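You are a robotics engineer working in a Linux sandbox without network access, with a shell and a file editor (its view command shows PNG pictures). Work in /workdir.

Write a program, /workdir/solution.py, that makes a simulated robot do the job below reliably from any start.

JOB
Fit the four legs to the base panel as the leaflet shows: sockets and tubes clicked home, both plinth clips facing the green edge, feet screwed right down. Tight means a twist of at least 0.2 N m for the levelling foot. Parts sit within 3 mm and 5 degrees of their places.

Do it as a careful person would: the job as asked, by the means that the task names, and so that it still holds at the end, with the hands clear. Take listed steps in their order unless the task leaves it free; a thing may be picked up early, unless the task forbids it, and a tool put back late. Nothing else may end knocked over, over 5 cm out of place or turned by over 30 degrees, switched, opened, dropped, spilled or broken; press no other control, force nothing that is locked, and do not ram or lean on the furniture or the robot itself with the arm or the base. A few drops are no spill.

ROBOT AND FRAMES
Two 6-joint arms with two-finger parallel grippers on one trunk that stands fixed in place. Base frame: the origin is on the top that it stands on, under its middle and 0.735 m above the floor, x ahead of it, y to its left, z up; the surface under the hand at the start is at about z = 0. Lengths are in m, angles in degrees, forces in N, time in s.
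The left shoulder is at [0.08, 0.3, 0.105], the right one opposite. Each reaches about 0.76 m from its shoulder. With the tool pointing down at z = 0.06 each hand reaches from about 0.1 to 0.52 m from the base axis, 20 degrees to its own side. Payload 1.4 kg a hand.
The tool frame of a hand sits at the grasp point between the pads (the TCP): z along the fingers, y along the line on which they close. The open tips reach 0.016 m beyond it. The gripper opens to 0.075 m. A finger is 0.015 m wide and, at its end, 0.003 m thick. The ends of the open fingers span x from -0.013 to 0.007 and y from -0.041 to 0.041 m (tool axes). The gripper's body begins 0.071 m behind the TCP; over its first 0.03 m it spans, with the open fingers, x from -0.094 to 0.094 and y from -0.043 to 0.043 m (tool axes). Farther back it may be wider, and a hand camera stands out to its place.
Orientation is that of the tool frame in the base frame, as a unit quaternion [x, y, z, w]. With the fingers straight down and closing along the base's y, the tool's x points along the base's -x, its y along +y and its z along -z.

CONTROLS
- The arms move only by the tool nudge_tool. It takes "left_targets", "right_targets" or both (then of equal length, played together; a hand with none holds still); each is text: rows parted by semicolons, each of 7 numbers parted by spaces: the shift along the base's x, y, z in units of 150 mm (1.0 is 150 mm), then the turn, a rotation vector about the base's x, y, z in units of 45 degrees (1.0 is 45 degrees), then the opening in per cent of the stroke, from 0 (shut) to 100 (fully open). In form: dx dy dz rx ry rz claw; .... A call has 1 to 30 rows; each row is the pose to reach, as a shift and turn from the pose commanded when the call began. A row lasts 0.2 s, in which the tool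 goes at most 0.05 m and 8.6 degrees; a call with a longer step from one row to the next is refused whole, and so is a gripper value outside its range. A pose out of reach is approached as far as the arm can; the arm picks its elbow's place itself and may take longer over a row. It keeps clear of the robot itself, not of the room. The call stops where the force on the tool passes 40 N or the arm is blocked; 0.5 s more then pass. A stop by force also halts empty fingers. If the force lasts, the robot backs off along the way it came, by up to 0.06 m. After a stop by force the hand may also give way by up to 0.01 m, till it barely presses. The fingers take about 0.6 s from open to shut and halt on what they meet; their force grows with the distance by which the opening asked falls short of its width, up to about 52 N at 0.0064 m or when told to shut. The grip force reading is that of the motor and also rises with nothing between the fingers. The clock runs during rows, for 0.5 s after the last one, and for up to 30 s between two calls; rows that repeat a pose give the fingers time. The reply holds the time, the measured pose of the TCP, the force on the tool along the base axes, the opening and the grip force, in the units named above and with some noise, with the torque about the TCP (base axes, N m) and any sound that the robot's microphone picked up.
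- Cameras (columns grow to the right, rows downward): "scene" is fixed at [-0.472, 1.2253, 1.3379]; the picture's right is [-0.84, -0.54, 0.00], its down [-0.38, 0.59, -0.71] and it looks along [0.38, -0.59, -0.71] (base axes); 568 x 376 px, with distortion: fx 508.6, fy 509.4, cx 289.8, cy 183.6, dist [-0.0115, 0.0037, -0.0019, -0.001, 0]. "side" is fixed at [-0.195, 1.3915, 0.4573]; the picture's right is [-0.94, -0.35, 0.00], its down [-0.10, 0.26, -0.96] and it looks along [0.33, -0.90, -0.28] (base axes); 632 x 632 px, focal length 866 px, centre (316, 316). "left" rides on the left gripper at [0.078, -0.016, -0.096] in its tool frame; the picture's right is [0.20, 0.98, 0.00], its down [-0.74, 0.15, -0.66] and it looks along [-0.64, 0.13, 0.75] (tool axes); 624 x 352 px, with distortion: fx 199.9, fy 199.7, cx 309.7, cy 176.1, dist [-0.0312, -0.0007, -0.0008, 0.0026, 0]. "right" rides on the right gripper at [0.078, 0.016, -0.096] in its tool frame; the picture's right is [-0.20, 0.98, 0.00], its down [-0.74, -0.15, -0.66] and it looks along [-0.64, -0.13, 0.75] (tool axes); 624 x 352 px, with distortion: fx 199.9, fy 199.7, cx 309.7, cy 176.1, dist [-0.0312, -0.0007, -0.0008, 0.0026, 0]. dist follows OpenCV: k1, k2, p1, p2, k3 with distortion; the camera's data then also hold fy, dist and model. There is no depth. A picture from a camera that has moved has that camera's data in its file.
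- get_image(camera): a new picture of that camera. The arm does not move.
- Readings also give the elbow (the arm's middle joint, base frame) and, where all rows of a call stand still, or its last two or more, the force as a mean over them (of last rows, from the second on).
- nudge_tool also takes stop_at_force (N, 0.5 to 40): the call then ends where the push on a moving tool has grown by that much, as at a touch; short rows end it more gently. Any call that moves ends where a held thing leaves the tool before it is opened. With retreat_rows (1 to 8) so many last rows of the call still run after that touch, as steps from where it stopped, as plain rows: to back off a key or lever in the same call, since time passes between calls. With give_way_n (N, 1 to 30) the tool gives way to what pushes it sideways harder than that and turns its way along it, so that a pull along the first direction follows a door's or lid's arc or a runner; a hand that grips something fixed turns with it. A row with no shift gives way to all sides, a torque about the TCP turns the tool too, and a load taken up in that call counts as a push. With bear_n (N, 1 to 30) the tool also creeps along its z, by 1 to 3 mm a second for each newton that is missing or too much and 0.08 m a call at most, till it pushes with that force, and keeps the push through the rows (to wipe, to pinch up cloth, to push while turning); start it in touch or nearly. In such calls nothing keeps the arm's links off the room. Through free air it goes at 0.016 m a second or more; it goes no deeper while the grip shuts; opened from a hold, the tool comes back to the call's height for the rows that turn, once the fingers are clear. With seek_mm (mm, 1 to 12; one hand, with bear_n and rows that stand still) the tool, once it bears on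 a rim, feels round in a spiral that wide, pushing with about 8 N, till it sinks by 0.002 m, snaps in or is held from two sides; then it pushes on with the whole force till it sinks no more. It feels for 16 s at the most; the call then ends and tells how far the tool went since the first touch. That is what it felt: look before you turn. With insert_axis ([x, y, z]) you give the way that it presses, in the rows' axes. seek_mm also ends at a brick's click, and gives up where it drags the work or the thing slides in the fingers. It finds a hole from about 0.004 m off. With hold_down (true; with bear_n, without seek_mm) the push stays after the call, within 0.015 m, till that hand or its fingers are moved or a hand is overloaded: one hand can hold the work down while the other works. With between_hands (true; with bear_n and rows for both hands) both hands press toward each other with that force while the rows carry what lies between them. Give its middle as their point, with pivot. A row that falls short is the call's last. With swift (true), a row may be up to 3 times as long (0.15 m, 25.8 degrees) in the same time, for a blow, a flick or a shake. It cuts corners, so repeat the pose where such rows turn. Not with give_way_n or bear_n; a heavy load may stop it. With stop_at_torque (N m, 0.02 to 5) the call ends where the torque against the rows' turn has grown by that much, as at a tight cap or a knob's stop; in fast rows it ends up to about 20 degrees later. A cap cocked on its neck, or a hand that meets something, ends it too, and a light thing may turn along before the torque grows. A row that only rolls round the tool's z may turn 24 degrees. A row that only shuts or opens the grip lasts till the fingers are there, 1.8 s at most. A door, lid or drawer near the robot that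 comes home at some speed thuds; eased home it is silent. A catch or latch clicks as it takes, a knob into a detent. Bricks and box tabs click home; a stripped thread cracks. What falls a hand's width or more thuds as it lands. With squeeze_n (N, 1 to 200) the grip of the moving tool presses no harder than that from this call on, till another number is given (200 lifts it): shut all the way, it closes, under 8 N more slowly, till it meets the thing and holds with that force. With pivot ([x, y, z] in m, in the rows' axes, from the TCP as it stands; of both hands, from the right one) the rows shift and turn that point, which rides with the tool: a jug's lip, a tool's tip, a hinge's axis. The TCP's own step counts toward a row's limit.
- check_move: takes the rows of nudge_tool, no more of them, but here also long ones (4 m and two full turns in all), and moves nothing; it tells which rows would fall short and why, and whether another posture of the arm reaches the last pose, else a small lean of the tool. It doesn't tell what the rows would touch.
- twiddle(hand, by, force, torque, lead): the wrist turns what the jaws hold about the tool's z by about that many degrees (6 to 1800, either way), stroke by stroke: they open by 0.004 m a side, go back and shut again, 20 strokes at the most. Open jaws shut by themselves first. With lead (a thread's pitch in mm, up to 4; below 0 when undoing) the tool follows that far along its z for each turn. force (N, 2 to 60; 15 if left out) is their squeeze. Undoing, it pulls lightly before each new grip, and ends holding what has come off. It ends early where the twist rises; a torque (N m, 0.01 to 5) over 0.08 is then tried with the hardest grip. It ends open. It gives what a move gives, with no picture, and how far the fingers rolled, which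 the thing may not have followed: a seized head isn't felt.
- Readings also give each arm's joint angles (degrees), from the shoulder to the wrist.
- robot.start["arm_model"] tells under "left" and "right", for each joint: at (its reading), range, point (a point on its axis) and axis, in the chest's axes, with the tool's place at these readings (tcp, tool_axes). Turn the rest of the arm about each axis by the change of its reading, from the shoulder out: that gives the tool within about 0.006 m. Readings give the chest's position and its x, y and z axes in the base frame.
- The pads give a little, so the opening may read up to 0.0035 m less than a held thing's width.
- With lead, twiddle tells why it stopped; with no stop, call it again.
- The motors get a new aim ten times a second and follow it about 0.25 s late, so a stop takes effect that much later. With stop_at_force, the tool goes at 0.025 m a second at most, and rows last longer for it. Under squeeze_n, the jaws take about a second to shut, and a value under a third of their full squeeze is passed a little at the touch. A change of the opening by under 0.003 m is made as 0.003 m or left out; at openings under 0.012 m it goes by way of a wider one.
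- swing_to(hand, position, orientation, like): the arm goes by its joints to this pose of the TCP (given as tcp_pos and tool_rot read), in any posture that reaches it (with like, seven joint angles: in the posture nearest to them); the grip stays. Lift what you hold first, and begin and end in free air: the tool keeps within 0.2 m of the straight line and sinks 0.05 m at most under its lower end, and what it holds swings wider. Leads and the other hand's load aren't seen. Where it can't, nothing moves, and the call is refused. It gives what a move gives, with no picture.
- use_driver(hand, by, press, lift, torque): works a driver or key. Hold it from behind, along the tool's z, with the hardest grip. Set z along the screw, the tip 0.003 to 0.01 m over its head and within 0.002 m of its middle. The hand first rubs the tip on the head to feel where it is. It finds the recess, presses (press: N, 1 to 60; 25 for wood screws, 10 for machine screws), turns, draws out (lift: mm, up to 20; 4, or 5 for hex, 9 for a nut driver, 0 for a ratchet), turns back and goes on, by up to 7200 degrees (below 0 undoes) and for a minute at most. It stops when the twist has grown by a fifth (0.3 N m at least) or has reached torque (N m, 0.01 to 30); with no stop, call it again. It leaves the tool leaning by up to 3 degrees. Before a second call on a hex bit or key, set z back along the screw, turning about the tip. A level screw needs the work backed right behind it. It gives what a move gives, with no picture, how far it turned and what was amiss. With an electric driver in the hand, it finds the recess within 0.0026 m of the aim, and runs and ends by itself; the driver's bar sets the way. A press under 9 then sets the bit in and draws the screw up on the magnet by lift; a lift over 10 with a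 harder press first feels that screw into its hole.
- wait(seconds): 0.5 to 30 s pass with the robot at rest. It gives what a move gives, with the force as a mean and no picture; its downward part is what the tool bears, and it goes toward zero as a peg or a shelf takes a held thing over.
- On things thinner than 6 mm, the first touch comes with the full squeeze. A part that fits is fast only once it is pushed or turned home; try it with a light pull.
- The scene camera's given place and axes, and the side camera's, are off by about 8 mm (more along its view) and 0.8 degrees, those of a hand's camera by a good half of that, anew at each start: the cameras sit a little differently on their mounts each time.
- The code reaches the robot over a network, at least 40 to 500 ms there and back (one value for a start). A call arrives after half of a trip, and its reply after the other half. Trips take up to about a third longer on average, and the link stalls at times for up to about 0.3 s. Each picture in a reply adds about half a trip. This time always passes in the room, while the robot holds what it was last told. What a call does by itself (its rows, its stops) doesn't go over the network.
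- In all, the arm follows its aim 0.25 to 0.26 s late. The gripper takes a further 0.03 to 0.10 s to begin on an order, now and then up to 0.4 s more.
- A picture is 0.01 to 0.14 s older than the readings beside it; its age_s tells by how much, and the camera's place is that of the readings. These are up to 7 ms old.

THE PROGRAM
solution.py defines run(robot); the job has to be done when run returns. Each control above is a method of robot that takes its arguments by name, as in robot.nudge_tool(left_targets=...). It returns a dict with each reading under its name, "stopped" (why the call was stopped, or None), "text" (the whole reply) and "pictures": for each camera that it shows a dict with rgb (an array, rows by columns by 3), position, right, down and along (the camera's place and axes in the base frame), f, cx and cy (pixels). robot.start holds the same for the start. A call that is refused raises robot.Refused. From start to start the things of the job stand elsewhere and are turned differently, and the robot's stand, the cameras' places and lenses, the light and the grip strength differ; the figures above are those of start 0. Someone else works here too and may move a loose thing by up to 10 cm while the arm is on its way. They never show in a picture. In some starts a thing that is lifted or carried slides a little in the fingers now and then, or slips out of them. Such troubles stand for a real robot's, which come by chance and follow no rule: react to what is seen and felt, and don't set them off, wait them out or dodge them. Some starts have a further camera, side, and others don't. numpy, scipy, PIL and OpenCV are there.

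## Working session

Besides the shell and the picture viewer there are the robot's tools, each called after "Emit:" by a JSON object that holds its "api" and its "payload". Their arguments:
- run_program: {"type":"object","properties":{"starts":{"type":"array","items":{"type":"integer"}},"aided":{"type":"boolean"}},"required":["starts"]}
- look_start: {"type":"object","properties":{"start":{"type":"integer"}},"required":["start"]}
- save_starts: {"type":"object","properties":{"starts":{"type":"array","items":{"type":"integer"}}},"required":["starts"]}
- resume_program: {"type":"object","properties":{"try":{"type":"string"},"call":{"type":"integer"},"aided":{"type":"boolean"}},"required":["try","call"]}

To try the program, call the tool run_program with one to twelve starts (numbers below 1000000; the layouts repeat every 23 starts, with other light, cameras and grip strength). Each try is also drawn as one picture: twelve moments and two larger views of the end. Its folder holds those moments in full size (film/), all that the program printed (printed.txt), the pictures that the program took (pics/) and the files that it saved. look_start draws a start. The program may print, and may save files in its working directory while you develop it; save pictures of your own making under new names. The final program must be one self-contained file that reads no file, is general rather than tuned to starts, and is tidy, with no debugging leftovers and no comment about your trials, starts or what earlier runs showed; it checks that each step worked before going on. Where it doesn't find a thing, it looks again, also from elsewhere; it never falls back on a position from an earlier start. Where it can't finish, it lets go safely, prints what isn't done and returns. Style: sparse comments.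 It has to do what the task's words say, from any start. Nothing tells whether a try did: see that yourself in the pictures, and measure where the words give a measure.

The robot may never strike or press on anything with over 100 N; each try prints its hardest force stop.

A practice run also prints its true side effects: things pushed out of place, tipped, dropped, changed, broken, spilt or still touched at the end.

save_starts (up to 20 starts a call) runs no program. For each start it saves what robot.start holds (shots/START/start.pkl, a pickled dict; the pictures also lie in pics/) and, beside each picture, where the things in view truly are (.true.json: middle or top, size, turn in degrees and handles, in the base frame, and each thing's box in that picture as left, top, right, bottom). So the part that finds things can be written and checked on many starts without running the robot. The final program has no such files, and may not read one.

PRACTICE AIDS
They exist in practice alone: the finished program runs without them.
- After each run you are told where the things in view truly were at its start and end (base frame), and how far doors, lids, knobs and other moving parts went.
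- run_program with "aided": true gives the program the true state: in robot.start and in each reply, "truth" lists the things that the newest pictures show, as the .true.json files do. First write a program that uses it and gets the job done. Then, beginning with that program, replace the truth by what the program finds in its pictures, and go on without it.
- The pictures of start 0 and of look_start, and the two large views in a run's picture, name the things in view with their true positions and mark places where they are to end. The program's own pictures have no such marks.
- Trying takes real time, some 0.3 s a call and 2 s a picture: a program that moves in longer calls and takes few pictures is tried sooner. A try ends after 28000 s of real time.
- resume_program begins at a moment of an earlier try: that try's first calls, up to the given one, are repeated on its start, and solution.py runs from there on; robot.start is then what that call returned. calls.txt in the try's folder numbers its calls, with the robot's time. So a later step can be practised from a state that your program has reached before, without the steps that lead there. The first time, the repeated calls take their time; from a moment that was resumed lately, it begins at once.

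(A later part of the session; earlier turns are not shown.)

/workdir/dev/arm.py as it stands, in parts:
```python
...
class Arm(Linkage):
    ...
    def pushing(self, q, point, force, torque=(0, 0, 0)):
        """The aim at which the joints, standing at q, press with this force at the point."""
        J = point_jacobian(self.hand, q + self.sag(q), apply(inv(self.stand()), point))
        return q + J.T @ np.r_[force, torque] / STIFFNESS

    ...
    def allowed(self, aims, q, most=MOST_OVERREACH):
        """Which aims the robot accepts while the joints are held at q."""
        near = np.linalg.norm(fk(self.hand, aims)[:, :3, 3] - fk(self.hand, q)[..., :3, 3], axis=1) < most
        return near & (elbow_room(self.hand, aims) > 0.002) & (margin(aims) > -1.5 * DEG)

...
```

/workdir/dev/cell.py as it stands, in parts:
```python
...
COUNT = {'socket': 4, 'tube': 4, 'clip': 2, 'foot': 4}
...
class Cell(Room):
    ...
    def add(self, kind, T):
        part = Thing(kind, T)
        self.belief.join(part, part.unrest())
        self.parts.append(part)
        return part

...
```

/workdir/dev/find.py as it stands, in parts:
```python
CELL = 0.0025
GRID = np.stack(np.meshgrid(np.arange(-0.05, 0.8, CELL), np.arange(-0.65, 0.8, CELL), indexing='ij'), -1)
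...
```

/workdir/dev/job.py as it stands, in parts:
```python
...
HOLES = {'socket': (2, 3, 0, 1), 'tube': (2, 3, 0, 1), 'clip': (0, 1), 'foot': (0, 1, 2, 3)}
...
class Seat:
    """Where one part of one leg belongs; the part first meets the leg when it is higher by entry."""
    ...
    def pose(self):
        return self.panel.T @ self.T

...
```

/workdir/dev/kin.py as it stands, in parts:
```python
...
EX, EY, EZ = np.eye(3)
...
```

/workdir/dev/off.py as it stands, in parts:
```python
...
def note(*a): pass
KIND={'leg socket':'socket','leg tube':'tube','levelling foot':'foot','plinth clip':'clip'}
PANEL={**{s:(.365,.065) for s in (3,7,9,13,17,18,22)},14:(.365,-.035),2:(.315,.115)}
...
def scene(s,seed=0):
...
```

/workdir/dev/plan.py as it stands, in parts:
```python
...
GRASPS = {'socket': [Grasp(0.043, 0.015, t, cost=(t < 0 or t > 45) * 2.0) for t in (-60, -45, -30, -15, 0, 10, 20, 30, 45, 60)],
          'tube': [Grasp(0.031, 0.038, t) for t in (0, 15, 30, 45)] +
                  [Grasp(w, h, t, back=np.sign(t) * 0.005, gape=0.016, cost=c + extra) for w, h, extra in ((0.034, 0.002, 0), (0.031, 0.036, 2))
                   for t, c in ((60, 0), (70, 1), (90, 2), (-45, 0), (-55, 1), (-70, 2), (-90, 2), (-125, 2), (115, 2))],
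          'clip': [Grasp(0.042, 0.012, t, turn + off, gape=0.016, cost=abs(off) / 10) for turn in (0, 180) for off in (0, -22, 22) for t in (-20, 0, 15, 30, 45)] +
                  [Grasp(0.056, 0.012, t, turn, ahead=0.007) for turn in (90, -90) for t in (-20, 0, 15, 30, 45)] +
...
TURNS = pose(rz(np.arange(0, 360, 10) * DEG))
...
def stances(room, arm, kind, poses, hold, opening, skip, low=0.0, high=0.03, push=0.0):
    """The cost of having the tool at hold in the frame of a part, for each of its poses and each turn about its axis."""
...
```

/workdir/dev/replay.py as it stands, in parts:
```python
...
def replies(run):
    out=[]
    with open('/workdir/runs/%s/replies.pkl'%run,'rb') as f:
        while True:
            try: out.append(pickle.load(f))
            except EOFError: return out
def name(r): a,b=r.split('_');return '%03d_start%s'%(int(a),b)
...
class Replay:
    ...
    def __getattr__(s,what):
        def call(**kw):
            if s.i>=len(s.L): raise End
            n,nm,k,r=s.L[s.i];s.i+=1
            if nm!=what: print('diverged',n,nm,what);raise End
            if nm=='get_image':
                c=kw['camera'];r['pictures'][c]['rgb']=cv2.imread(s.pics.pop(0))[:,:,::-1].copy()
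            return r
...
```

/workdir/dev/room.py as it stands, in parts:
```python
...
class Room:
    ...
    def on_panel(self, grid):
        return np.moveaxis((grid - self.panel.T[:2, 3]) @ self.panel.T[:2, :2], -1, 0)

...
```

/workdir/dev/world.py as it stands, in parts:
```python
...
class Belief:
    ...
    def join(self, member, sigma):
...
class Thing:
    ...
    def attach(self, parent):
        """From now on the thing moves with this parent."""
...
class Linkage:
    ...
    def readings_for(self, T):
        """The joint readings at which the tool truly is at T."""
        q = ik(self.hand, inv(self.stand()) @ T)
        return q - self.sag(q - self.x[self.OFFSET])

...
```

```bash
cd /workdir/runs; for s in 2 3 8 ; do echo "== $s"; grep -E " (stroke|twists|screw|TROUBLE) " 021_start$s/notes.txt | awk '$3!="stroke" || $5>3' | head -24| cut -c1-170; done
```

```text
== 2
202 #124 TROUBLE the socket has moved
700 #451 TROUBLE the left arm: out of reach
841 #544 TROUBLE the clip has moved
993 #642 screw right 30 310 130
1190 #725 stroke 80 22 0 [6.8 2.0 4.3 -0.6 1.6 -1.0] [0.1 -0.1 20.3] [0.04 0.12 0.08] 0.0567
1190 #725 twists [0.08]
1206 #734 stroke 80 22 0 [5.8 2.1 4.8 -1.5 1.7 -3.2] [0.6 -0.9 18.7] [0.17 0.13 0.36] 0.0567
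1210 #737 twists [0.36 0.29 0.23 0.18]
1223 #744 stroke 50 22 0 [8.0 4.2 2.7 -2.2 0.8 -2.6] [0.1 0.4 21.2] [-0.18 0.22 0.32] 0.0567
1227 #747 twists [0.32 0.21 0.2 0.16]
1240 #755 stroke 50 22 3 [4.7 2.6 2.9 -2.0 0.3 -2.7] [-0.5 -1.6 21.9] [-0.41 0.34 0.3] 0.0559
1244 #758 twists [0.3 0.24 0.24 0.2]
1257 #766 stroke 50 22 6 [2.8 1.5 3.4 -1.8 -0.5 -2.9] [-0.8 -3.2 19.9] [-0.43 0.28 0.33] 0.0565
1261 #769 twists [0.33 0.29 0.22 0.24]
1274 #777 stroke 50 22 7 [2.2 1.7 2.8 -1.6 -0.6 -2.5] [-0.2 -4.9 20.1] [-0.39 0.33 0.38] 0.0569
1277 #780 twists [0.38 0.28 0.18 0.2]
1290 #788 stroke 50 22 7 [1.4 2.1 3.4 -1.7 -0.4 -2.8] [0.4 -4.2 21.5] [-0.31 0.38 0.38] 0.0569
1294 #791 twists [0.38 0.24 0.18 0.19]
1307 #799 stroke 50 22 7 [1.5 1.7 2.5 -1.5 -0.7 -2.7] [-1.4 -4.8 21.9] [-0.49 0.38 0.34] 0.0567
1311 #802 twists [0.34 0.26 0.19 0.15]
1319 #808 TROUBLE the front right foot turns but does not get tight
1325 #812 screw right 40 310 130
1343 #824 stroke 80 17.6 0 [4.7 2.5 3.3 -1.4 1.1 -2.6] [0.2 -0.9 14.5] [0.21 -0.15 0.27] 0.0561
1347 #827 twists [0.27 0.22 0.19 0.17]
== 3
1032 #640 screw right 30 290 120
1231 #720 stroke 80 22 0 [5.7 -2.0 6.0 0.0 1.5 -1.9] [-0.7 -0.9 20.3] [0.09 -0.11 0.08] 0.0569
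1231 #720 twists [0.08]
1246 #728 stroke 80 22 0 [6.2 -1.1 5.5 -0.5 1.9 -3.2] [-0.1 -1.2 18.0] [0.18 -0.16 0.31] 0.0562
1250 #731 twists [0.31 0.19 0.2 0.18]
1264 #739 stroke 50 22 0 [7.8 -0.6 3.2 -0.9 1.2 -2.2] [1.0 0.3 20.1] [-0.07 0.09 0.35] 0.0569
1268 #742 twists [0.35 0.27 0.23 0.2]
1282 #750 stroke 50 22 3 [3.7 -0.4 2.5 -0.8 0.2 -2.9] [-0.9 -1.2 21.1] [-0.22 0.18 0.35] 0.0565
1286 #753 twists [0.35 0.27 0.24 0.19]
1299 #761 stroke 50 22 6 [1.3 0.1 3.5 -1.3 0.1 -3.1] [-2.8 -3.9 21.3] [-0.26 0.19 0.38] 0.0562
1303 #764 twists [0.38 0.26 0.21 0.18]
1316 #772 stroke 50 22 7 [1.4 0.2 3.3 -1.3 0.1 -2.9] [-2.2 -4.2 21.8] [-0.3 0.15 0.37] 0.0565
1320 #775 twists [0.37 0.26 0.21 0.17]
1333 #783 stroke 50 22 7 [2.0 0.5 3.4 -1.4 -0.1 -2.8] [-2.5 -5.2 20.1] [-0.21 0.17 0.38] 0.0569
1337 #786 twists [0.38 0.26 0.2 0.16]
1350 #794 stroke 50 22 7 [1.0 0.8 2.9 -1.4 -0.3 -2.8] [-2.3 -5.0 20.0] [-0.23 0.3 0.32] 0.0569
1354 #797 twists [0.32 0.26 0.19 0.16]
1362 #803 TROUBLE the front right foot turns but does not get tight
1368 #807 screw right 40 290 120
1384 #817 stroke 80 19.8 0 [5.3 -0.1 4.3 -0.8 1.7 -3.0] [0.9 -1.2 15.7] [0.24 -0.14 0.28] 0.0569
1388 #820 twists [0.28 0.16 0.13 0.14]
1403 #828 stroke 50 19.8 0 [9.7 -0.7 1.5 -1.6 1.2 -2.3] [2.2 0.0 18.2] [-0.05 0.06 0.21] 0.0565
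1407 #831 twists [0.21 0.24 0.2 0.16]
1421 #839 stroke 50 22 3 [9.5 -0.1 4.6 -1.3 1.4 -2.1] [1.3 -1.4 19.5] [-0.18 0.28 0.28] 0.0569
== 8
919 #686 screw right 40 300 120
1103 #768 stroke 80 17.6 0 [5.7 0.4 2.8 -0.2 1.5 -1.0] [-1.1 -0.9 16.6] [0.01 -0.08 0.07] 0.057
1103 #768 twists [0.07]
1117 #776 stroke 80 17.6 0 [5.3 1.7 2.4 -1.2 1.8 -2.0] [-0.3 -1.6 16.2] [0.11 -0.07 0.27] 0.0561
1120 #779 twists [0.27 0.19 0.16 0.14]
1133 #787 stroke 50 17.6 0 [5.3 2.8 2.1 -2.0 0.8 -1.9] [1.4 0.9 15.4] [-0.11 0.12 0.24] 0.057
1136 #790 twists [0.24 0.19 0.15 0.14]
1148 #798 stroke 50 19.8 3 [4.3 2.7 2.5 -2.2 0.5 -2.1] [0.9 -1.6 17.2] [-0.17 0.12 0.29] 0.0564
1152 #801 twists [0.29 0.21 0.19 0.16]
1164 #809 stroke 50 22 6 [2.8 2.3 3.3 -2.0 0.0 -2.4] [-0.4 -4.1 20.5] [-0.33 0.21 0.29] 0.0558
1167 #812 twists [0.29 0.23 0.17 0.14]
1179 #820 stroke 50 22 7 [3.3 2.5 3.5 -2.0 -0.1 -2.3] [-0.4 -4.3 20.0] [-0.31 0.28 0.34] 0.0564
1182 #823 twists [0.34 0.24 0.19 0.1]
1194 #831 stroke 50 22 7 [2.7 2.5 4.2 -2.0 -0.1 -2.2] [-1.0 -4.0 20.3] [-0.28 0.21 0.32] 0.057
1198 #834 twists [0.32 0.25 0.16 0.18]
1210 #842 stroke 50 22 7 [2.7 2.4 4.1 -2.1 0.0 -2.1] [-1.3 -4.1 19.3] [-0.28 0.21 0.34] 0.057
1213 #845 twists [0.34 0.21 0.18 0.11]
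1224 #853 TROUBLE the front right foot turns but does not get tight
1229 #857 screw right 50 300 120
1243 #868 stroke 80 13.2 0 [4.9 3.4 1.9 -1.6 1.4 -2.7] [-0.1 -2.5 11.0] [0.12 -0.08 0.27] 0.0564
1247 #871 twists [0.27 0.13 0.14 0.15]
1261 #881 stroke 50 13.2 0 [7.8 3.5 0.2 -1.9 1.1 -1.4] [1.5 0.6 14.0] [-0.13 0.1 0.16] 0.057
1261 #881 twists [0.16]
1273 #889 stroke 50 13.2 0 [5.1 4.0 0.4 -2.0 0.4 -2.0] [0.6 1.2 13.6] [-0.1 0.07 0.17] 0.057
```

```bash
cd /workdir/dev; cat > t28.py <<'E'
import sys,re
from replay import *
for a in sys.argv[1:]:
  run=name(a);L=replies(run);print('==',a)
  notes=[l.split() for l in open('/workdir/runs/%s/notes.txt'%run)]
  strokes={int(l[1][1:]):l for l in notes if len(l)>3 and l[2]=='stroke'}
  last={};shown={}
  for n,nm,kw,r in L:
    if n in strokes:
        l=strokes[n];last['s']=(l[3][:3],l[4][:4],l[5],l[-2].strip(']'))
    if nm=='get_image' and 's' in last:
        out=[]
        for f in r['truth']:
            if f['name']=='levelling foot' and .1<f['centre'][2]<.14:
                d={t['name'][-4:]:t for t in r['truth'] if np.linalg.norm(np.subtract(t['centre'],f['centre'])[:2])<.02}
                key=(round(f['centre'][0],1),round(f['centre'][1]+.02,1))
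                if 'tube' in d and 'cket' in d:
                    now=np.array([f['yaw']-d['tube']['yaw'],d['tube']['yaw']-d['cket']['yaw'],d['cket']['yaw']])
                    if key in last and (np.abs((now-last[key]+180)%360-180)>2).any() and f['centre'][2]<.1235 and shown.get(key,0)<12:
                        shown[key]=shown.get(key,0)+1
                        out.append('%s'%((now-last[key]+180)%360-180).astype(int))
                    last[key]=now
        if out: print(','.join(last['s']),*out,end=' | ')
        del last['s']
  print()
E
python3 t28.py 21_2 21_3 21_8 21_10 21_12 21_18 21_14 21_1
```

```text
== 21_2
130,2,0,0.08 [-129    0    0] | 80,22,0,0.08 [-79   0  -1] | 80,22,0,0.36 [-77   0  -2] | 50,22,0,0.32 [ -8   0 -42] | 50,22,3,0.3 [  0   0 -49] | 50,22,6,0.33 [  0   0 -49] | 50,22,7,0.38 [  0   0 -49] | 50,22,7,0.38 [  0   0 -50] | 50,22,7,0.34 [  0   1 -50] | 80,17.6,0,0.27 [  0  -1 -81] | 50,19.8,0,0.25 [  0   0 -50] | 50,22,3,0.26 [  0   0 -49] | 
== 21_3
120,2,0,0.08 [-119    1   -1] | 80,22,0,0.08 [-80  -1   0] | 80,22,0,0.31 [-48   0 -31] | 50,22,0,0.35 [ -6   0 -43] | 50,22,3,0.35 [  0   1 -50] | 50,22,6,0.38 [  0   0 -49] | 50,22,7,0.37 [  0  -1 -48] | 50,22,7,0.38 [  0   1 -50] | 50,22,7,0.32 [ -1   0 -49] | 80,19.8,0,0.28 [  1  -1 -78] | 50,19.8,0,0.21 [  0   0 -49] | 50,22,3,0.28 [ -1   1 -50] | 
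== 21_8
120,2,0,0.06 [-120    0   -1] | 80,17.6,0,0.07 [-79  -1   0] | 80,17.6,0,0.27 [-55   1 -25] | 50,17.6,0,0.24 [-12   0 -38] | 50,19.8,3,0.29 [  0   0 -49] | 50,22,6,0.29 [  1  -1 -49] | 50,22,7,0.34 [ -1   1 -50] | 50,22,7,0.32 [  0   0 -49] | 50,22,7,0.34 [  1  -1 -49] | 80,13.2,0,0.27 [  0   0 -81] | 50,13.2,0,0.16 [ -1   1 -50] | 50,13.2,0,0.17 [  0   0 -49] | 
== 21_10
130,2,0,0.04 [-129    0   -1] | 80,13.2,0,0.07 [-79   1  -1] | 80,13.2,0,0.17 [-77  -1  -1] | 80,13.2,0,0.17 [-13   0 -66] | 80,13.2,0,0.22 [ -1   1 -80] | 80,13.2,0,0.2 [  1  -1 -79] | 80,13.2,0,0.22 [ -1   1 -80] | 80,13.2,0,0.21 [  1  -1 -79] | 80,13.2,0,0.23 [  0   1 -80] | 80,17.6,0,0.25 [  0  -1 -79] | 80,17.6,0,0.25 [ -1   1 -80] | 80,17.6,0,0.26 [  1  -1 -79] | 
== 21_12
120,2,0,0.05 [-120    0    0] | 120,2,0,0.05 [-119    0   -1] | 120,2,0,0.11 [ -14    0 -105] | 120,2,0,0.11 [   0    0 -120] | 120,2,0,0.13 [   0    0 -119] | 120,2,0,0.12 [   0    0 -120] | 120,2,0,0.13 [   1    0 -120] | 120,2,0,0.17 [  -1    0 -119] | 120,2,0,0.15 [   1    0 -120] | 120,2,0,0.11 [  -1    0 -119] | 80,17.6,0,0.28 [-16   0 -63] | 120,2,0,0.11 [  -1    0 -109] | 
== 21_18
120,2,0,0.05 [-119    0   -1] | 80,22,0,0.08 [-81   0   0] | 80,22,0,0.36 [-43  -1 -36] | 50,22,0,0.29 [ -7   0 -42] | 50,22,3,0.35 [ -1   1 -50] | 50,22,6,0.41 [  0   0 -49] | 50,22,7,0.35 [  0  -1 -49] | 50,22,7,0.33 [  0   1 -50] | 50,22,7,0.34 [  1  -1 -49] | 80,19.8,0,0.26 [ -1   1 -79] | 80,19.8,0,0.29 [  0   0 -80] | 50,19.8,0,0.23 [  0   0 -50] | 
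== 21_14
120,2,0,0.06 [-119    1   -1] | 80,22,0,0.08 [-79  -1   0] | 80,22,0,0.32 [-54   0 -25] | 50,22,0,0.3 [  0   0 -49] | 50,22,3,0.31 [  0   0 -49] | 50,22,6,0.36 [  0   1 -50] | 50,22,7,0.39 [  0  -1 -48] | 50,22,7,0.35 [  0   0 -50] | 50,22,7,0.36 [  0   0 -49] | 80,15.4,0,0.19 [  0   0 -80] | 50,15.4,0,0.16 [  0   0 -49] | 50,15.4,0,0.19 [  0   0 -50] | 110,2,0,0.06 [-110    1   -1] | 80,17.6,0,0.05 [-79  -1   0] | 80,17.6,0,0.32 [-73   0  -6] | 50,17.6,0,0.28 [  0   0 -49] | 50,22,3,0.36 [  0   1 -49] | 50,22,6,0.39 [  0  -1 -48] | 96.,2,0,0.18 [ -1   1 -95] | 96.,2,0,0.19 [  1  -1 -94] | 14.,2,0,0.22 [  0   0 -12] | 110,2,0,0.05 [-110    1   -1] | 80,17.6,0,0.06 [-78  -1   0] | 80,17.6,0,0.11 [-80   0   0] | 80,17.6,0,0.37 [-25   1 -54] | 50,17.6,0,0.28 [  0  -1 -48] | 50,19.8,3,0.34 [  0   0 -49] | 50,22,6,0.39 [  0   0 -49] | 50,22,7,0.43 [  0   0 -48] | 100,2,0,0.07 [-100    1   -1] | 100,2,0,0.07 [-99   0   0] | 80,17.6,0,0.31 [-77   0  -2] | 50,17.6,0,0.3 [ -7   0 -41] | 50,19.8,3,0.27 [  0   0 -49] | 50,22,6,0.38 [  0  -1 -48] | 
== 21_1
120,2,0,0.06 [-120    0    0] | 120,2,0,0.24 [-118   -1   -1] | 80,17.6,0,0.3 [-15   1 -65] | 50,17.6,0,0.32 [  0  -1 -49] | 50,19.8,3,0.36 [  0   1 -50] | 50,22,6,0.36 [ -1   0 -49] | 50,22,7,0.33 [  0   0 -49] | 50,22,7,0.41 [  1  -1 -49] | 50,22,7,0.37 [  0   0 -49] | 80,13.2,0,0.22 [  0   0 -79] | 80,13.2,0,0.24 [  0   0 -79] | 50,13.2,0,0.21 [ -1   1 -50] | 110,2,0,0.06 [-109   -1    0] | 80,22,0,0.08 [-79   1  -1] | 80,22,0,0.26 [-70   0  -9] | 50,22,0,0.35 [  0  -1 -49] | 50,22,3,0.34 [  0   1 -49] | 50,22,6,0.38 [ -1   0 -49] | 50,22,7,0.35 [  1  -1 -48] | 50,22,7,0.4 [  0   0 -49] | 50,22,7,0.36 [ -1   1 -49] | 50,22,7,0.36 [  1  -1 -48] | 80,8.8,0,0.13 [  0   0 -79] | 80,8.8,0,0.17 [  0   0 -79] | 70,2,0,0.07 [-70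   1  -1] | 70,11,0,0.07 [-69   0   0] | 70,11,0,0.24 [-67  -1  -2] | 50,11,0,0.2 [ -9   1 -41] | 50,11,0,0.21 [ -1   0 -49] | 50,11,0,0.21 [  1   0 -50] | 50,11,0,0.15 [  0   0 -49] | 50,11,0,0.21 [  0  -1 -49] | 50,11,0,0.2 [  0   1 -50] | 50,11,0,0.17 [  0   0 -49] | 50,11,0,0.21 [  0   0 -50] | 50,11,0,0.18 [ -1   0 -49] | 
```

```bash
cd /workdir/dev; export OMP_NUM_THREADS=1 OPENBLAS_NUM_THREADS=1; cat > t33.py <<'E'
from off import *
for s in (0,3,14,2):
    job=scene(s);job.parts=[]
    job.litter=cv2.distanceTransform((np.abs(job.on_panel(GRID)).max(0)>.155).astype(np.uint8),cv2.DIST_L2,5)*CELL
    S={}
    for k in COUNT:
        for h in HOLES[k]:
            st=S[k,h]=Seat(job.panel,k,h);p=job.add(k,st.pose);p.attach(job.panel);st.part=p
    for h in range(4):
        st=S['foot',h];below=[S[k,h].part for k in ('socket','tube','clip') if (k,h) in S]
        print('panel',s,'hole',h)
        for arm in job.arms:
            for g in GRASPS['foot']:
                c=stances(job,arm,'foot',[st.pose],g.T,g.opening,[st.part,*below],0,0.01)[0]
                if c.min()>=20: continue
                out=''
                for i in range(36):
                    if c[i]<20:
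                        q=arm.readings_for(st.pose@TURNS[i]@g.T);F=np.arange(0,41,2)
                        aims=np.array([arm.pushing(q,st.pose[:3,3],-f*EZ) for f in F])
                        out+='%d:%d '%(i,F[arm.allowed(aims,q,0.11)].max(initial=0))
                print('  ',arm.hand[0],g.tilt,out)
E
python3 t33.py | cut -c1-150
```

```text
panel 0 hole 0
   l -30 1:28 2:32 25:32 26:28 
   l -15 1:34 25:38 26:34 
   l 10 10:40 11:40 12:40 13:40 14:40 15:40 16:40 17:40 
   l 20 7:40 8:40 9:40 10:40 11:40 12:40 13:40 14:40 15:40 16:40 17:40 18:40 19:40 
   l 30 7:40 8:38 9:34 10:32 11:30 12:28 13:28 14:28 15:28 16:30 17:32 18:36 19:40 20:40 
   l 40 7:38 8:32 9:28 10:24 11:22 12:22 13:20 14:20 15:22 16:22 17:26 18:28 19:34 20:38 
   l 50 10:22 11:18 12:16 13:16 14:16 15:18 16:18 17:22 18:26 19:30 20:34 
   r -30 0:22 12:22 
   r 20 22:32 23:32 24:30 25:30 26:32 27:32 
   r 30 19:28 20:26 21:24 22:24 23:22 24:22 25:22 26:24 27:24 28:26 29:28 
   r 40 18:26 19:24 20:22 21:20 22:18 23:18 24:18 25:18 26:18 27:20 28:22 29:24 30:26 
   r 50 18:24 19:20 20:18 21:16 22:14 23:14 24:14 25:14 26:14 27:16 28:18 29:20 30:24 
panel 0 hole 1
   l -30 3:20 4:36 30:34 
   l 10 13:40 14:40 15:40 16:40 17:40 18:40 19:40 20:40 
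   l 20 11:40 12:40 13:40 14:40 15:40 16:40 17:40 18:40 19:40 20:40 21:40 22:40 
   l 30 11:40 12:40 13:38 14:34 15:26 16:22 17:28 18:32 19:34 20:36 21:40 22:40 
   l 40 11:40 12:36 13:30 14:18 15:10 16:8 17:10 18:18 19:26 20:28 21:34 22:40 
   l 50 12:32 13:18 14:6 15:2 16:0 17:2 18:6 19:14 20:26 21:30 22:36 
   r 50 22:12 23:12 24:12 25:12 26:12 
panel 0 hole 2
   l -30 3:22 27:22 
   l 20 14:30 15:30 16:30 
   l 30 10:28 11:26 12:24 13:22 14:22 15:22 16:22 17:22 18:24 19:26 20:26 
   l 40 9:26 10:22 11:20 12:20 13:18 14:18 15:16 16:18 17:18 18:18 19:20 20:22 21:24 
   l 50 10:20 11:18 12:16 13:14 14:14 15:14 16:14 19:18 20:20 21:22 
   r 40 20:16 21:16 22:14 23:14 24:16 25:16 
   r 50 20:14 21:12 22:12 23:12 24:12 25:14 26:14 27:16 
panel 0 hole 3
   l -30 5:24 6:26 29:24 30:22 
   l 20 13:36 14:36 15:34 16:34 17:34 18:34 19:34 20:34 21:36 22:38 
   l 30 11:34 12:32 13:28 14:26 15:26 16:24 17:24 18:24 19:24 20:26 21:28 22:30 23:32 
   l 40 11:30 12:26 13:24 14:22 15:20 16:18 17:18 18:18 19:18 20:20 21:22 22:24 23:28 24:32 
   l 50 11:26 12:24 13:20 14:18 15:16 16:14 19:16 20:16 21:18 22:22 23:24 24:28 
panel 3 hole 0
   l -30 0:24 1:26 24:26 25:24 
   l -15 0:28 
   l 20 8:38 9:36 10:36 11:36 12:34 13:34 14:36 15:36 16:36 17:38 
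   l 30 6:36 7:32 8:30 9:28 10:26 11:26 12:24 13:24 14:26 15:26 16:28 17:30 18:34 
   l 40 6:30 7:28 8:24 9:22 10:20 11:18 12:18 13:18 14:20 15:20 16:22 17:24 18:28 19:32 
   l 50 6:28 10:16 11:16 12:14 13:14 14:16 15:16 16:18 17:22 18:24 19:28 
   r -30 0:24 11:26 12:28 35:28 
   r -15 11:32 35:32 
   r 20 18:40 19:40 20:40 21:38 22:38 23:38 24:38 25:38 26:38 27:40 28:40 29:40 
   r 30 17:38 18:34 19:32 20:30 21:28 22:26 23:26 24:26 25:26 26:28 27:30 28:32 29:36 30:40 
   r 40 17:32 18:28 19:26 20:22 21:20 22:20 23:20 24:20 25:20 26:22 27:24 28:26 29:30 30:36 
   r 50 17:30 18:26 19:22 20:20 21:18 22:16 23:16 24:16 25:16 26:18 27:20 28:24 29:28 30:32 
panel 3 hole 1
   l -30 1:28 2:32 3:36 26:36 27:32 28:28 
   l -15 2:38 27:38 
   l 10 10:40 11:40 12:40 13:40 14:40 15:40 16:40 17:40 18:40 19:40 
   l 20 9:40 10:40 11:40 12:40 13:40 14:40 15:40 16:40 17:40 18:40 19:40 20:40 
   l 30 8:40 9:40 10:38 11:34 12:32 13:30 14:30 15:30 16:30 17:32 18:34 19:38 20:40 21:40 
   l 40 8:40 9:36 10:32 11:28 12:24 13:22 14:20 15:22 16:22 17:24 18:28 19:32 20:36 21:40 
   l 50 9:34 10:28 11:24 12:16 13:12 14:10 15:12 16:18 17:20 18:24 19:28 20:34 
   r -30 12:18 
   r 30 22:22 23:20 24:20 25:20 26:20 27:22 
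   r 40 20:20 21:18 22:16 23:16 24:16 25:16 26:16 27:18 28:18 29:20 
   r 50 19:20 20:18 21:16 22:14 23:14 24:12 25:12 26:14 30:20 
panel 3 hole 2
   l 30 12:20 13:20 14:20 15:20 16:20 
   l 40 9:20 10:18 11:18 12:16 13:16 14:16 15:16 16:16 17:18 18:18 19:20 
   l 50 10:16 11:14 12:14 13:12 14:12 15:12 16:14 19:18 20:20 
   r -30 9:20 34:20 
   r 30 18:24 19:22 20:22 21:22 22:20 23:22 24:22 25:24 
   r 40 16:22 17:20 18:18 19:18 20:16 21:16 22:16 23:16 24:18 25:18 26:20 27:22 
   r 50 16:20 17:18 20:14 21:14 22:14 23:14 24:14 25:16 26:18 27:20 
panel 3 hole 3
   l -30 4:24 28:22 
   l 20 13:34 14:32 15:32 16:32 17:32 18:32 19:34 
   l 30 10:32 11:28 12:26 13:26 14:24 15:24 16:24 17:24 18:24 19:26 20:28 21:30 
   l 40 10:26 11:24 12:22 13:20 14:18 15:18 16:18 17:18 18:18 19:20 20:22 21:24 22:28 
   l 50 10:24 11:20 12:18 13:16 14:16 15:14 16:14 19:16 20:18 21:22 22:24 
   r 50 20:12 21:12 22:12 23:12 24:12 25:12 26:12 
panel 14 hole 0
   l -30 24:20 
   l 30 7:26 8:24 9:22 10:22 11:22 12:22 13:22 14:22 15:24 16:24 
   l 40 6:24 7:22 8:20 9:18 10:18 11:16 12:16 13:16 14:18 15:18 16:20 17:22 
   l 50 6:20 10:14 11:14 12:14 13:14 14:14 15:16 16:18 17:20 18:22 
   r -30 9:28 10:32 34:32 35:28 
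   r -15 9:34 10:38 34:38 35:34 
   r 10 18:40 19:40 20:40 21:40 22:40 23:40 24:40 25:40 26:40 
   r 20 16:40 17:40 18:40 19:40 20:40 21:40 22:40 23:40 24:40 25:40 26:40 27:40 28:40 
   r 30 16:40 17:40 18:36 19:32 20:30 21:30 22:28 23:30 24:30 25:32 26:36 27:40 28:40 
   r 40 16:38 17:32 18:28 19:24 20:22 21:22 22:20 23:22 24:22 25:24 26:28 27:32 28:38 
   r 50 16:34 17:28 18:24 19:20 20:18 21:16 22:16 23:14 24:18 25:20 26:24 27:30 28:34 
panel 14 hole 1
   l -30 0:26 1:28 2:32 24:32 25:28 26:26 
   l -15 1:34 25:34 
   l 10 11:40 12:40 13:40 14:40 15:40 
   l 20 7:40 8:40 9:40 10:40 11:40 12:40 13:40 14:40 15:40 16:40 17:40 18:40 19:40 
   l 30 7:40 8:36 9:32 10:30 11:28 12:28 13:26 14:28 15:28 16:30 17:32 18:36 19:40 
   l 40 7:34 8:30 9:26 10:24 11:22 12:20 13:20 14:20 15:22 16:22 17:26 18:28 19:34 20:38 
   l 50 7:30 8:26 9:22 10:20 11:18 12:16 13:16 14:16 15:18 16:20 17:22 18:26 19:30 
   r -30 0:24 12:24 35:26 
   r 20 20:34 21:34 22:34 23:32 24:32 25:32 26:34 27:34 28:36 
   r 30 18:32 19:30 20:28 21:26 22:24 23:24 24:24 25:24 26:24 27:26 28:28 29:30 
   r 40 18:28 19:24 20:22 21:20 22:18 23:18 24:18 25:18 26:20 27:20 28:22 29:26 30:28 
   r 50 17:28 18:24 19:22 20:18 21:16 22:16 23:14 24:14 25:14 26:16 30:26 
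panel 14 hole 2
   l 50 10:14 11:12 12:12 13:12 14:12 15:12 16:12 
   r -30 8:22 9:24 32:24 33:22 
   r 20 18:32 19:32 20:32 21:32 22:32 23:32 
   r 30 15:30 16:28 17:26 18:24 19:24 20:22 21:22 22:24 23:24 24:26 25:28 26:30 
   r 40 14:28 15:24 16:22 17:20 18:18 19:18 20:18 21:18 22:18 23:18 24:20 25:22 26:26 
   r 50 14:24 15:22 16:20 17:18 20:14 21:14 22:14 23:16 24:18 25:20 26:22 27:24 
panel 14 hole 3
   l -30 3:22 27:20 
   l 30 10:26 11:24 12:24 13:22 14:22 15:22 16:22 17:22 18:24 19:24 
   l 40 9:24 10:22 11:20 12:18 13:18 14:16 15:16 16:16 17:18 18:18 19:20 20:22 
   l 50 9:22 10:18 11:16 12:16 13:14 14:14 15:14 16:14 19:18 20:20 21:22 
   r 40 18:18 19:16 20:16 21:16 22:16 23:16 24:16 25:16 26:18 
   r 50 17:18 20:14 21:12 22:12 23:12 24:12 25:14 26:16 
panel 2 hole 0
   l -30 0:30 1:32 23:32 24:30 25:26 35:26 
   l -15 0:34 24:36 
   l 10 9:40 10:40 11:40 12:40 13:40 14:40 15:40 
   l 20 6:40 7:40 8:40 9:40 10:40 11:40 12:40 13:40 14:40 15:40 16:40 17:40 18:40 
   l 30 6:40 7:36 8:34 9:30 10:28 11:28 12:28 13:28 14:28 15:30 16:32 17:36 18:40 19:40 
   l 40 6:36 7:30 8:26 9:24 10:22 11:20 12:20 13:20 14:22 15:24 16:26 17:30 18:34 19:40 
   l 50 6:32 10:18 11:16 12:16 13:16 14:18 15:20 16:22 17:26 18:30 
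   r -30 0:26 1:24 12:26 13:28 
   r -15 12:30 
   r 20 19:40 20:40 21:38 22:38 23:36 24:36 25:36 26:36 27:38 28:38 29:40 30:40 
   r 30 18:36 19:34 20:30 21:28 22:26 23:26 24:26 25:26 26:26 27:28 28:30 29:32 30:34 
   r 40 18:32 19:28 20:24 21:22 22:20 23:20 24:18 25:18 26:20 27:22 28:24 29:26 30:30 31:34 
   r 50 18:26 19:24 20:22 21:18 22:16 23:16 24:16 25:16 26:16 27:18 28:20 29:22 30:26 31:30 
panel 2 hole 1
   l 10 13:40 14:40 15:40 16:40 17:40 
   l 20 10:40 11:40 12:40 13:40 14:34 15:38 16:40 17:40 18:40 19:40 20:40 
   l 30 10:40 11:40 12:32 13:16 14:12 15:16 16:28 17:34 18:38 19:40 20:40 
   l 40 10:40 11:34 12:12 13:4 14:2 15:2 16:10 17:24 18:30 19:36 
   l 50 11:14 12:2 17:6 18:22 19:34 
   r 40 21:18 22:18 23:16 24:16 25:16 26:16 27:16 28:16 29:18 
   r 50 21:16 22:14 23:14 24:12 25:12 26:12 30:16 
panel 2 hole 2
   l -30 2:22 26:22 
   l 20 12:32 13:30 14:30 15:30 16:32 17:32 
   l 30 9:28 10:26 11:24 12:24 13:22 14:22 15:22 16:24 17:24 18:26 19:28 
   l 40 8:26 9:24 10:22 11:20 12:18 13:18 14:18 15:18 16:18 17:20 18:20 19:22 20:26 
   l 50 10:18 11:16 12:16 13:14 14:14 15:14 16:14 19:20 20:22 
   r -30 10:20 
   r 30 18:24 19:24 20:22 21:22 22:22 23:22 24:22 25:22 26:24 
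   r 40 17:22 18:20 19:18 20:18 21:16 22:16 23:16 24:16 25:18 26:20 27:20 28:22 
   r 50 16:22 17:20 20:14 21:14 22:14 23:14 24:14 25:14 26:16 27:18 28:20 
panel 2 hole 3
   l -30 4:26 5:28 28:28 29:24 
   l -15 4:30 29:30 
   l 20 11:40 12:40 13:40 14:38 15:38 16:36 17:38 18:38 19:38 20:40 21:40 22:40 
   l 30 10:38 11:34 12:32 13:30 14:28 15:26 16:26 17:26 18:26 19:28 20:30 21:32 22:36 23:38 
   l 40 10:32 11:28 12:26 13:22 14:20 15:20 16:20 17:20 18:20 19:22 20:24 21:26 22:30 23:34 
   l 50 10:30 11:26 12:22 13:20 14:18 15:16 16:16 19:18 20:20 21:22 22:26 23:30 
   r 50 21:12 22:12 23:12 24:12 25:12 26:12 
```

```bash
cd /workdir/runs; f() { grep -v -E " (fits|align|travel|truth) " 021_start$1/notes.txt; }; f 0 | awk '$1>190' | head -70 | cut -c1-190; echo; f 22 | awk '$1>200' | head -30 | cut -c1-250
```

```text
193 #134 in hand 0.041 [0.26 0.078 -0.644 0.221 -0.822 0.758] True
193 #134 deliver 3 0.007178
197 #138 in hand 0.041 [0.275 0.109 -0.715 0.299 -0.695 0.778] True
199 #141 in hand 0.041 [0.264 0.125 -0.68 0.357 -0.705 0.77] True
202 #144 in hand 0.041 [0.253 0.14 -0.67 0.41 -0.708 0.771] True
202 #144 hover [-1.5 0.3 19.0 0.4 0.3]
204 #146 sunk [0.2 -0.3 9.2 -1.0 0.5] [-1.0 -0.1 1.2]
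206 #147 tried [0.6 0.3 3.5 -0.4 0.4] [1.8 0.2 9.4]
207 #148 push 3 [0.5 0.5 3.9 -0.3 0.3] [1.8 0.3 6.8] 0.041
208 #149 push 12 [0.8 0.1 2.3 -0.2 0.3] [1.0 0.1 13.2] 0.041
210 #150 push 17 [1.2 0.2 0.8 -0.3 0.4] [1.0 -0.0 17.6] 0.041
211 #151 said ['heard: snap']
211 #151 push 22 [1.2 0.1 -3.3 -0.2 0.3] [0.4 0.3 20.0] 0.041
217 #156 left True [-0.074 -0.06 -0.113 -0.031 0.494] 169.5
217 #156 checkpoint 
217 #156 choose [[0.032 0.056] [0.024 0.404]]
217 #156 reach right socket [0.383 -0.029 0.028] tilt 10
238 #168 gripped 0.042 [0.2 -1.2 -0.0 1.0 -0.1 -2.6]
242 #172 in hand 0.042 [-0.105 -0.006 -0.561 -0.137 -0.696 0.619] True
242 #172 deliver 0 0.02505
245 #175 in hand 0.042 [0.066 -0.082 -0.739 -0.408 -0.776 0.312] True
248 #178 in hand 0.042 [-0.019 -0.139 -0.611 -0.664 -0.821 -0.275] True
254 #185 in hand 0.042 [-0.012 -0.17 -0.578 -0.865 -0.781 -0.753] True
257 #189 in hand 0.042 [-0.0 -0.2 -0.5 -1.0 -0.8 -1.0] True
257 #189 hover [-0.4 -1.3 17.5 -0.1 -0.2]
260 #191 sunk [0.3 0.1 9.3 -0.6 -1.1] [-0.7 -1.2 0.9]
261 #192 tried [0.5 0.3 3.7 0.0 -0.1] [1.4 1.6 10.1]
263 #193 push 3 [-0.1 0.5 3.9 0.0 -0.1] [0.3 -0.0 4.4] 0.042
264 #194 push 12 [0.2 0.5 2.5 -0.0 -0.1] [0.5 1.2 13.4] 0.042
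266 #195 push 17 [0.328 0.932 0.733 -0.103 -0.198] [-0.4 -0.4 17.0] 0.042
267 #196 push 22 [0.5 0.8 -1.6 -0.1 -0.2] [-0.0 -0.0 21.4] 0.042
268 #197 said ['heard: snap']
268 #197 push 27 [0.3 1.1 -4.6 -0.3 -0.3] [-0.9 -0.8 24.0] 0.042
274 #202 left True [-0.327 -0.301 -0.71 0.144 -0.027] -109.3
274 #202 checkpoint 
274 #202 choose [[4.8]]
274 #202 reach right socket [0.292 -0.043 0.028] tilt 45
287 #213 gripped 0.0408 [0.804 -0.157 0.069 -0.158 0.128 -0.112]
289 #216 in hand 0.0408 [-1.4 -0.0 -0.1 0.8 -0.9 0.8] True
289 #216 deliver 1 4.431
294 #220 in hand 0.0408 [-1.5 -0.0 0.0 0.4 -0.6 0.3] True
297 #223 in hand 0.0408 [-1.5 -0.0 0.1 0.3 -0.5 0.2] True
309 #236 in hand 0.0408 [-1.6 -0.0 0.1 0.2 -0.6 0.1] True
309 #236 hover [0.4 -1.1 17.4 0.2 0.3]
312 #238 sunk [-0.4 0.2 8.0 0.2 -0.6] [-1.4 -4.3 0.8]
314 #239 tried [0.3 0.1 2.4 0.4 -0.1] [-0.5 2.0 8.8]
315 #240 push 3 [-0.6 0.3 3.4 0.5 -0.0] [-0.8 1.5 6.4] 0.0408
318 #241 push 12 [1.5 1.0 -0.8 0.1 -0.3] [-0.7 0.7 13.0] 0.0408
320 #242 push 16.57 [2.8 2.4 -3.4 -0.0 -0.7] [-0.6 0.3 16.4] 0.0408
326 #247 left True [-0.9 -0.5 4.1 0.7 0.2] -150.6
326 #247 reach right socket [0.27 0.249 0.032] tilt 45
338 #259 gripped 0.0408 [1.3 -0.1 1.5 0.4 -0.6 -0.3]
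340 #260 push 3 [0.9 0.4 3.4 0.1 0.0] [-0.2 -3.7 1.6] 0.0408
342 #261 push 12 [2.1 1.5 0.3 -0.4 -0.4] [-0.8 -2.5 10.9] 0.0408
344 #262 push 16.57 [2.8 2.8 -1.9 -0.7 -0.9] [-0.2 -1.7 15.7] 0.0408
351 #267 left True [-0.4 -0.4 4.2 -0.3 0.7] -149.4
351 #267 reach right socket [0.27 0.249 0.032] tilt 45
361 #277 gripped 0.0413 [0.0 -0.7 0.3 0.9 -1.1 -0.0]
363 #278 push 3 [-0.1 0.9 3.5 0.2 -0.5] [-0.4 1.6 4.8] 0.041
366 #279 push 12 [0.9 1.8 -0.5 0.0 -0.6] [-0.4 1.0 14.0] 0.041
367 #280 push 16.57 [1.5 3.3 -2.7 -0.3 -1.0] [-0.7 0.2 17.0] 0.041
374 #285 left True [-0.6 -0.3 4.0 -0.4 0.7] -150.4
374 #285 reach right socket [0.27 0.249 0.032] tilt 60
385 #295 gripped 0.0408 [-1.4 0.3 0.8 -0.3 -0.5 -0.3]
387 #296 push 3 [1.2 -0.1 3.4 -0.7 0.3] [-0.6 0.5 4.5] 0.0408
390 #297 push 12 [2.9 0.6 -0.7 -1.0 -0.3] [-0.4 -0.5 11.8] 0.0408
392 #298 said ['stopped in row 5 (right hand): the arm was blocked; the commanded pose is now the measured one']
392 #298 TROUBLE the right arm: stopped in row 5 (right hand): the arm was blocked; the commanded pose is now the measured one
398 #304 left True [-0.5 -0.6 4.2 0.2 -0.4] -149
398 #304 reach right socket [0.27 0.249 0.032] tilt 45

201 #131 in hand 0.042 [0.0 0.0 -0.8 0.3 -1.1 0.5] True
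201 #131 hover [-1.0 0.7 18.2 -0.1 -0.5]
204 #133 sunk [-0.2 -0.4 9.9 -1.0 -0.0] [-0.7 0.6 1.2]
206 #134 tried [0.0 -0.8 4.5 -0.1 -0.3] [2.1 -1.1 10.4]
207 #135 push 3 [-0.2 -0.7 4.7 -0.0 -0.3] [1.3 -0.8 7.0] 0.042
208 #136 push 12 [0.3 -1.0 3.8 -0.0 -0.2] [1.4 -0.6 14.4] 0.042
210 #137 push 17 [0.7 -0.6 2.8 -0.1 -0.2] [-0.4 0.1 18.0] 0.042
211 #138 push 22 [0.975 -0.899 0.205 -0.206 -0.135] [-0.3 -0.0 20.9] 0.042
213 #139 said ['heard: snap']
213 #139 push 27 [2.3 -1.7 -3.2 -0.6 0.0] [-1.3 0.1 25.4] 0.0418
221 #145 left True [-0.203 0.039 -0.139 -0.406 -0.21] 171
221 #145 checkpoint 
221 #145 choose [[0.0 1048.0] [0.1 48.0]]
221 #145 reach left socket [0.279 0.254 0.028] tilt 10
234 #155 gripped 0.0416 [-1.5 -0.5 0.3 -0.2 0.1 0.3]
236 #158 in hand 0.0416 [0.974 0.011 -0.52 0.035 -0.979 -0.019] True
236 #158 deliver 0 0.05707
242 #162 in hand 0.0416 [0.8 0.1 -0.3 0.2 -1.1 0.6] True
244 #165 in hand 0.0416 [0.8 0.1 -0.2 0.2 -1.0 0.1] True
248 #169 in hand 0.0416 [0.8 0.1 -0.1 0.2 -1.0 -0.0] True
248 #169 hover [-0.7 1.0 17.3 0.4 -0.1]
251 #171 sunk [0.0 -0.6 9.6 -0.3 0.8] [-1.0 0.9 0.7]
252 #172 tried [0.2 -0.7 4.2 -0.1 0.4] [1.6 -1.6 9.9]
254 #173 push 3 [0.4 -0.4 4.4 -0.0 0.5] [0.6 -0.9 6.7] 0.0416
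255 #174 push 12 [0.4 -1.2 3.0 0.1 0.3] [0.5 -0.8 13.8] 0.0416
257 #175 said ['heard: snap']
257 #175 push 17 [0.4 -1.5 -1.3 0.1 0.3] [0.4 -0.4 16.4] 0.0416
263 #180 left True [-0.311 0.25 -0.271 0.258 -0.132] 129.2
263 #180 checkpoint 
263 #180 choose [[1048.0]]
```

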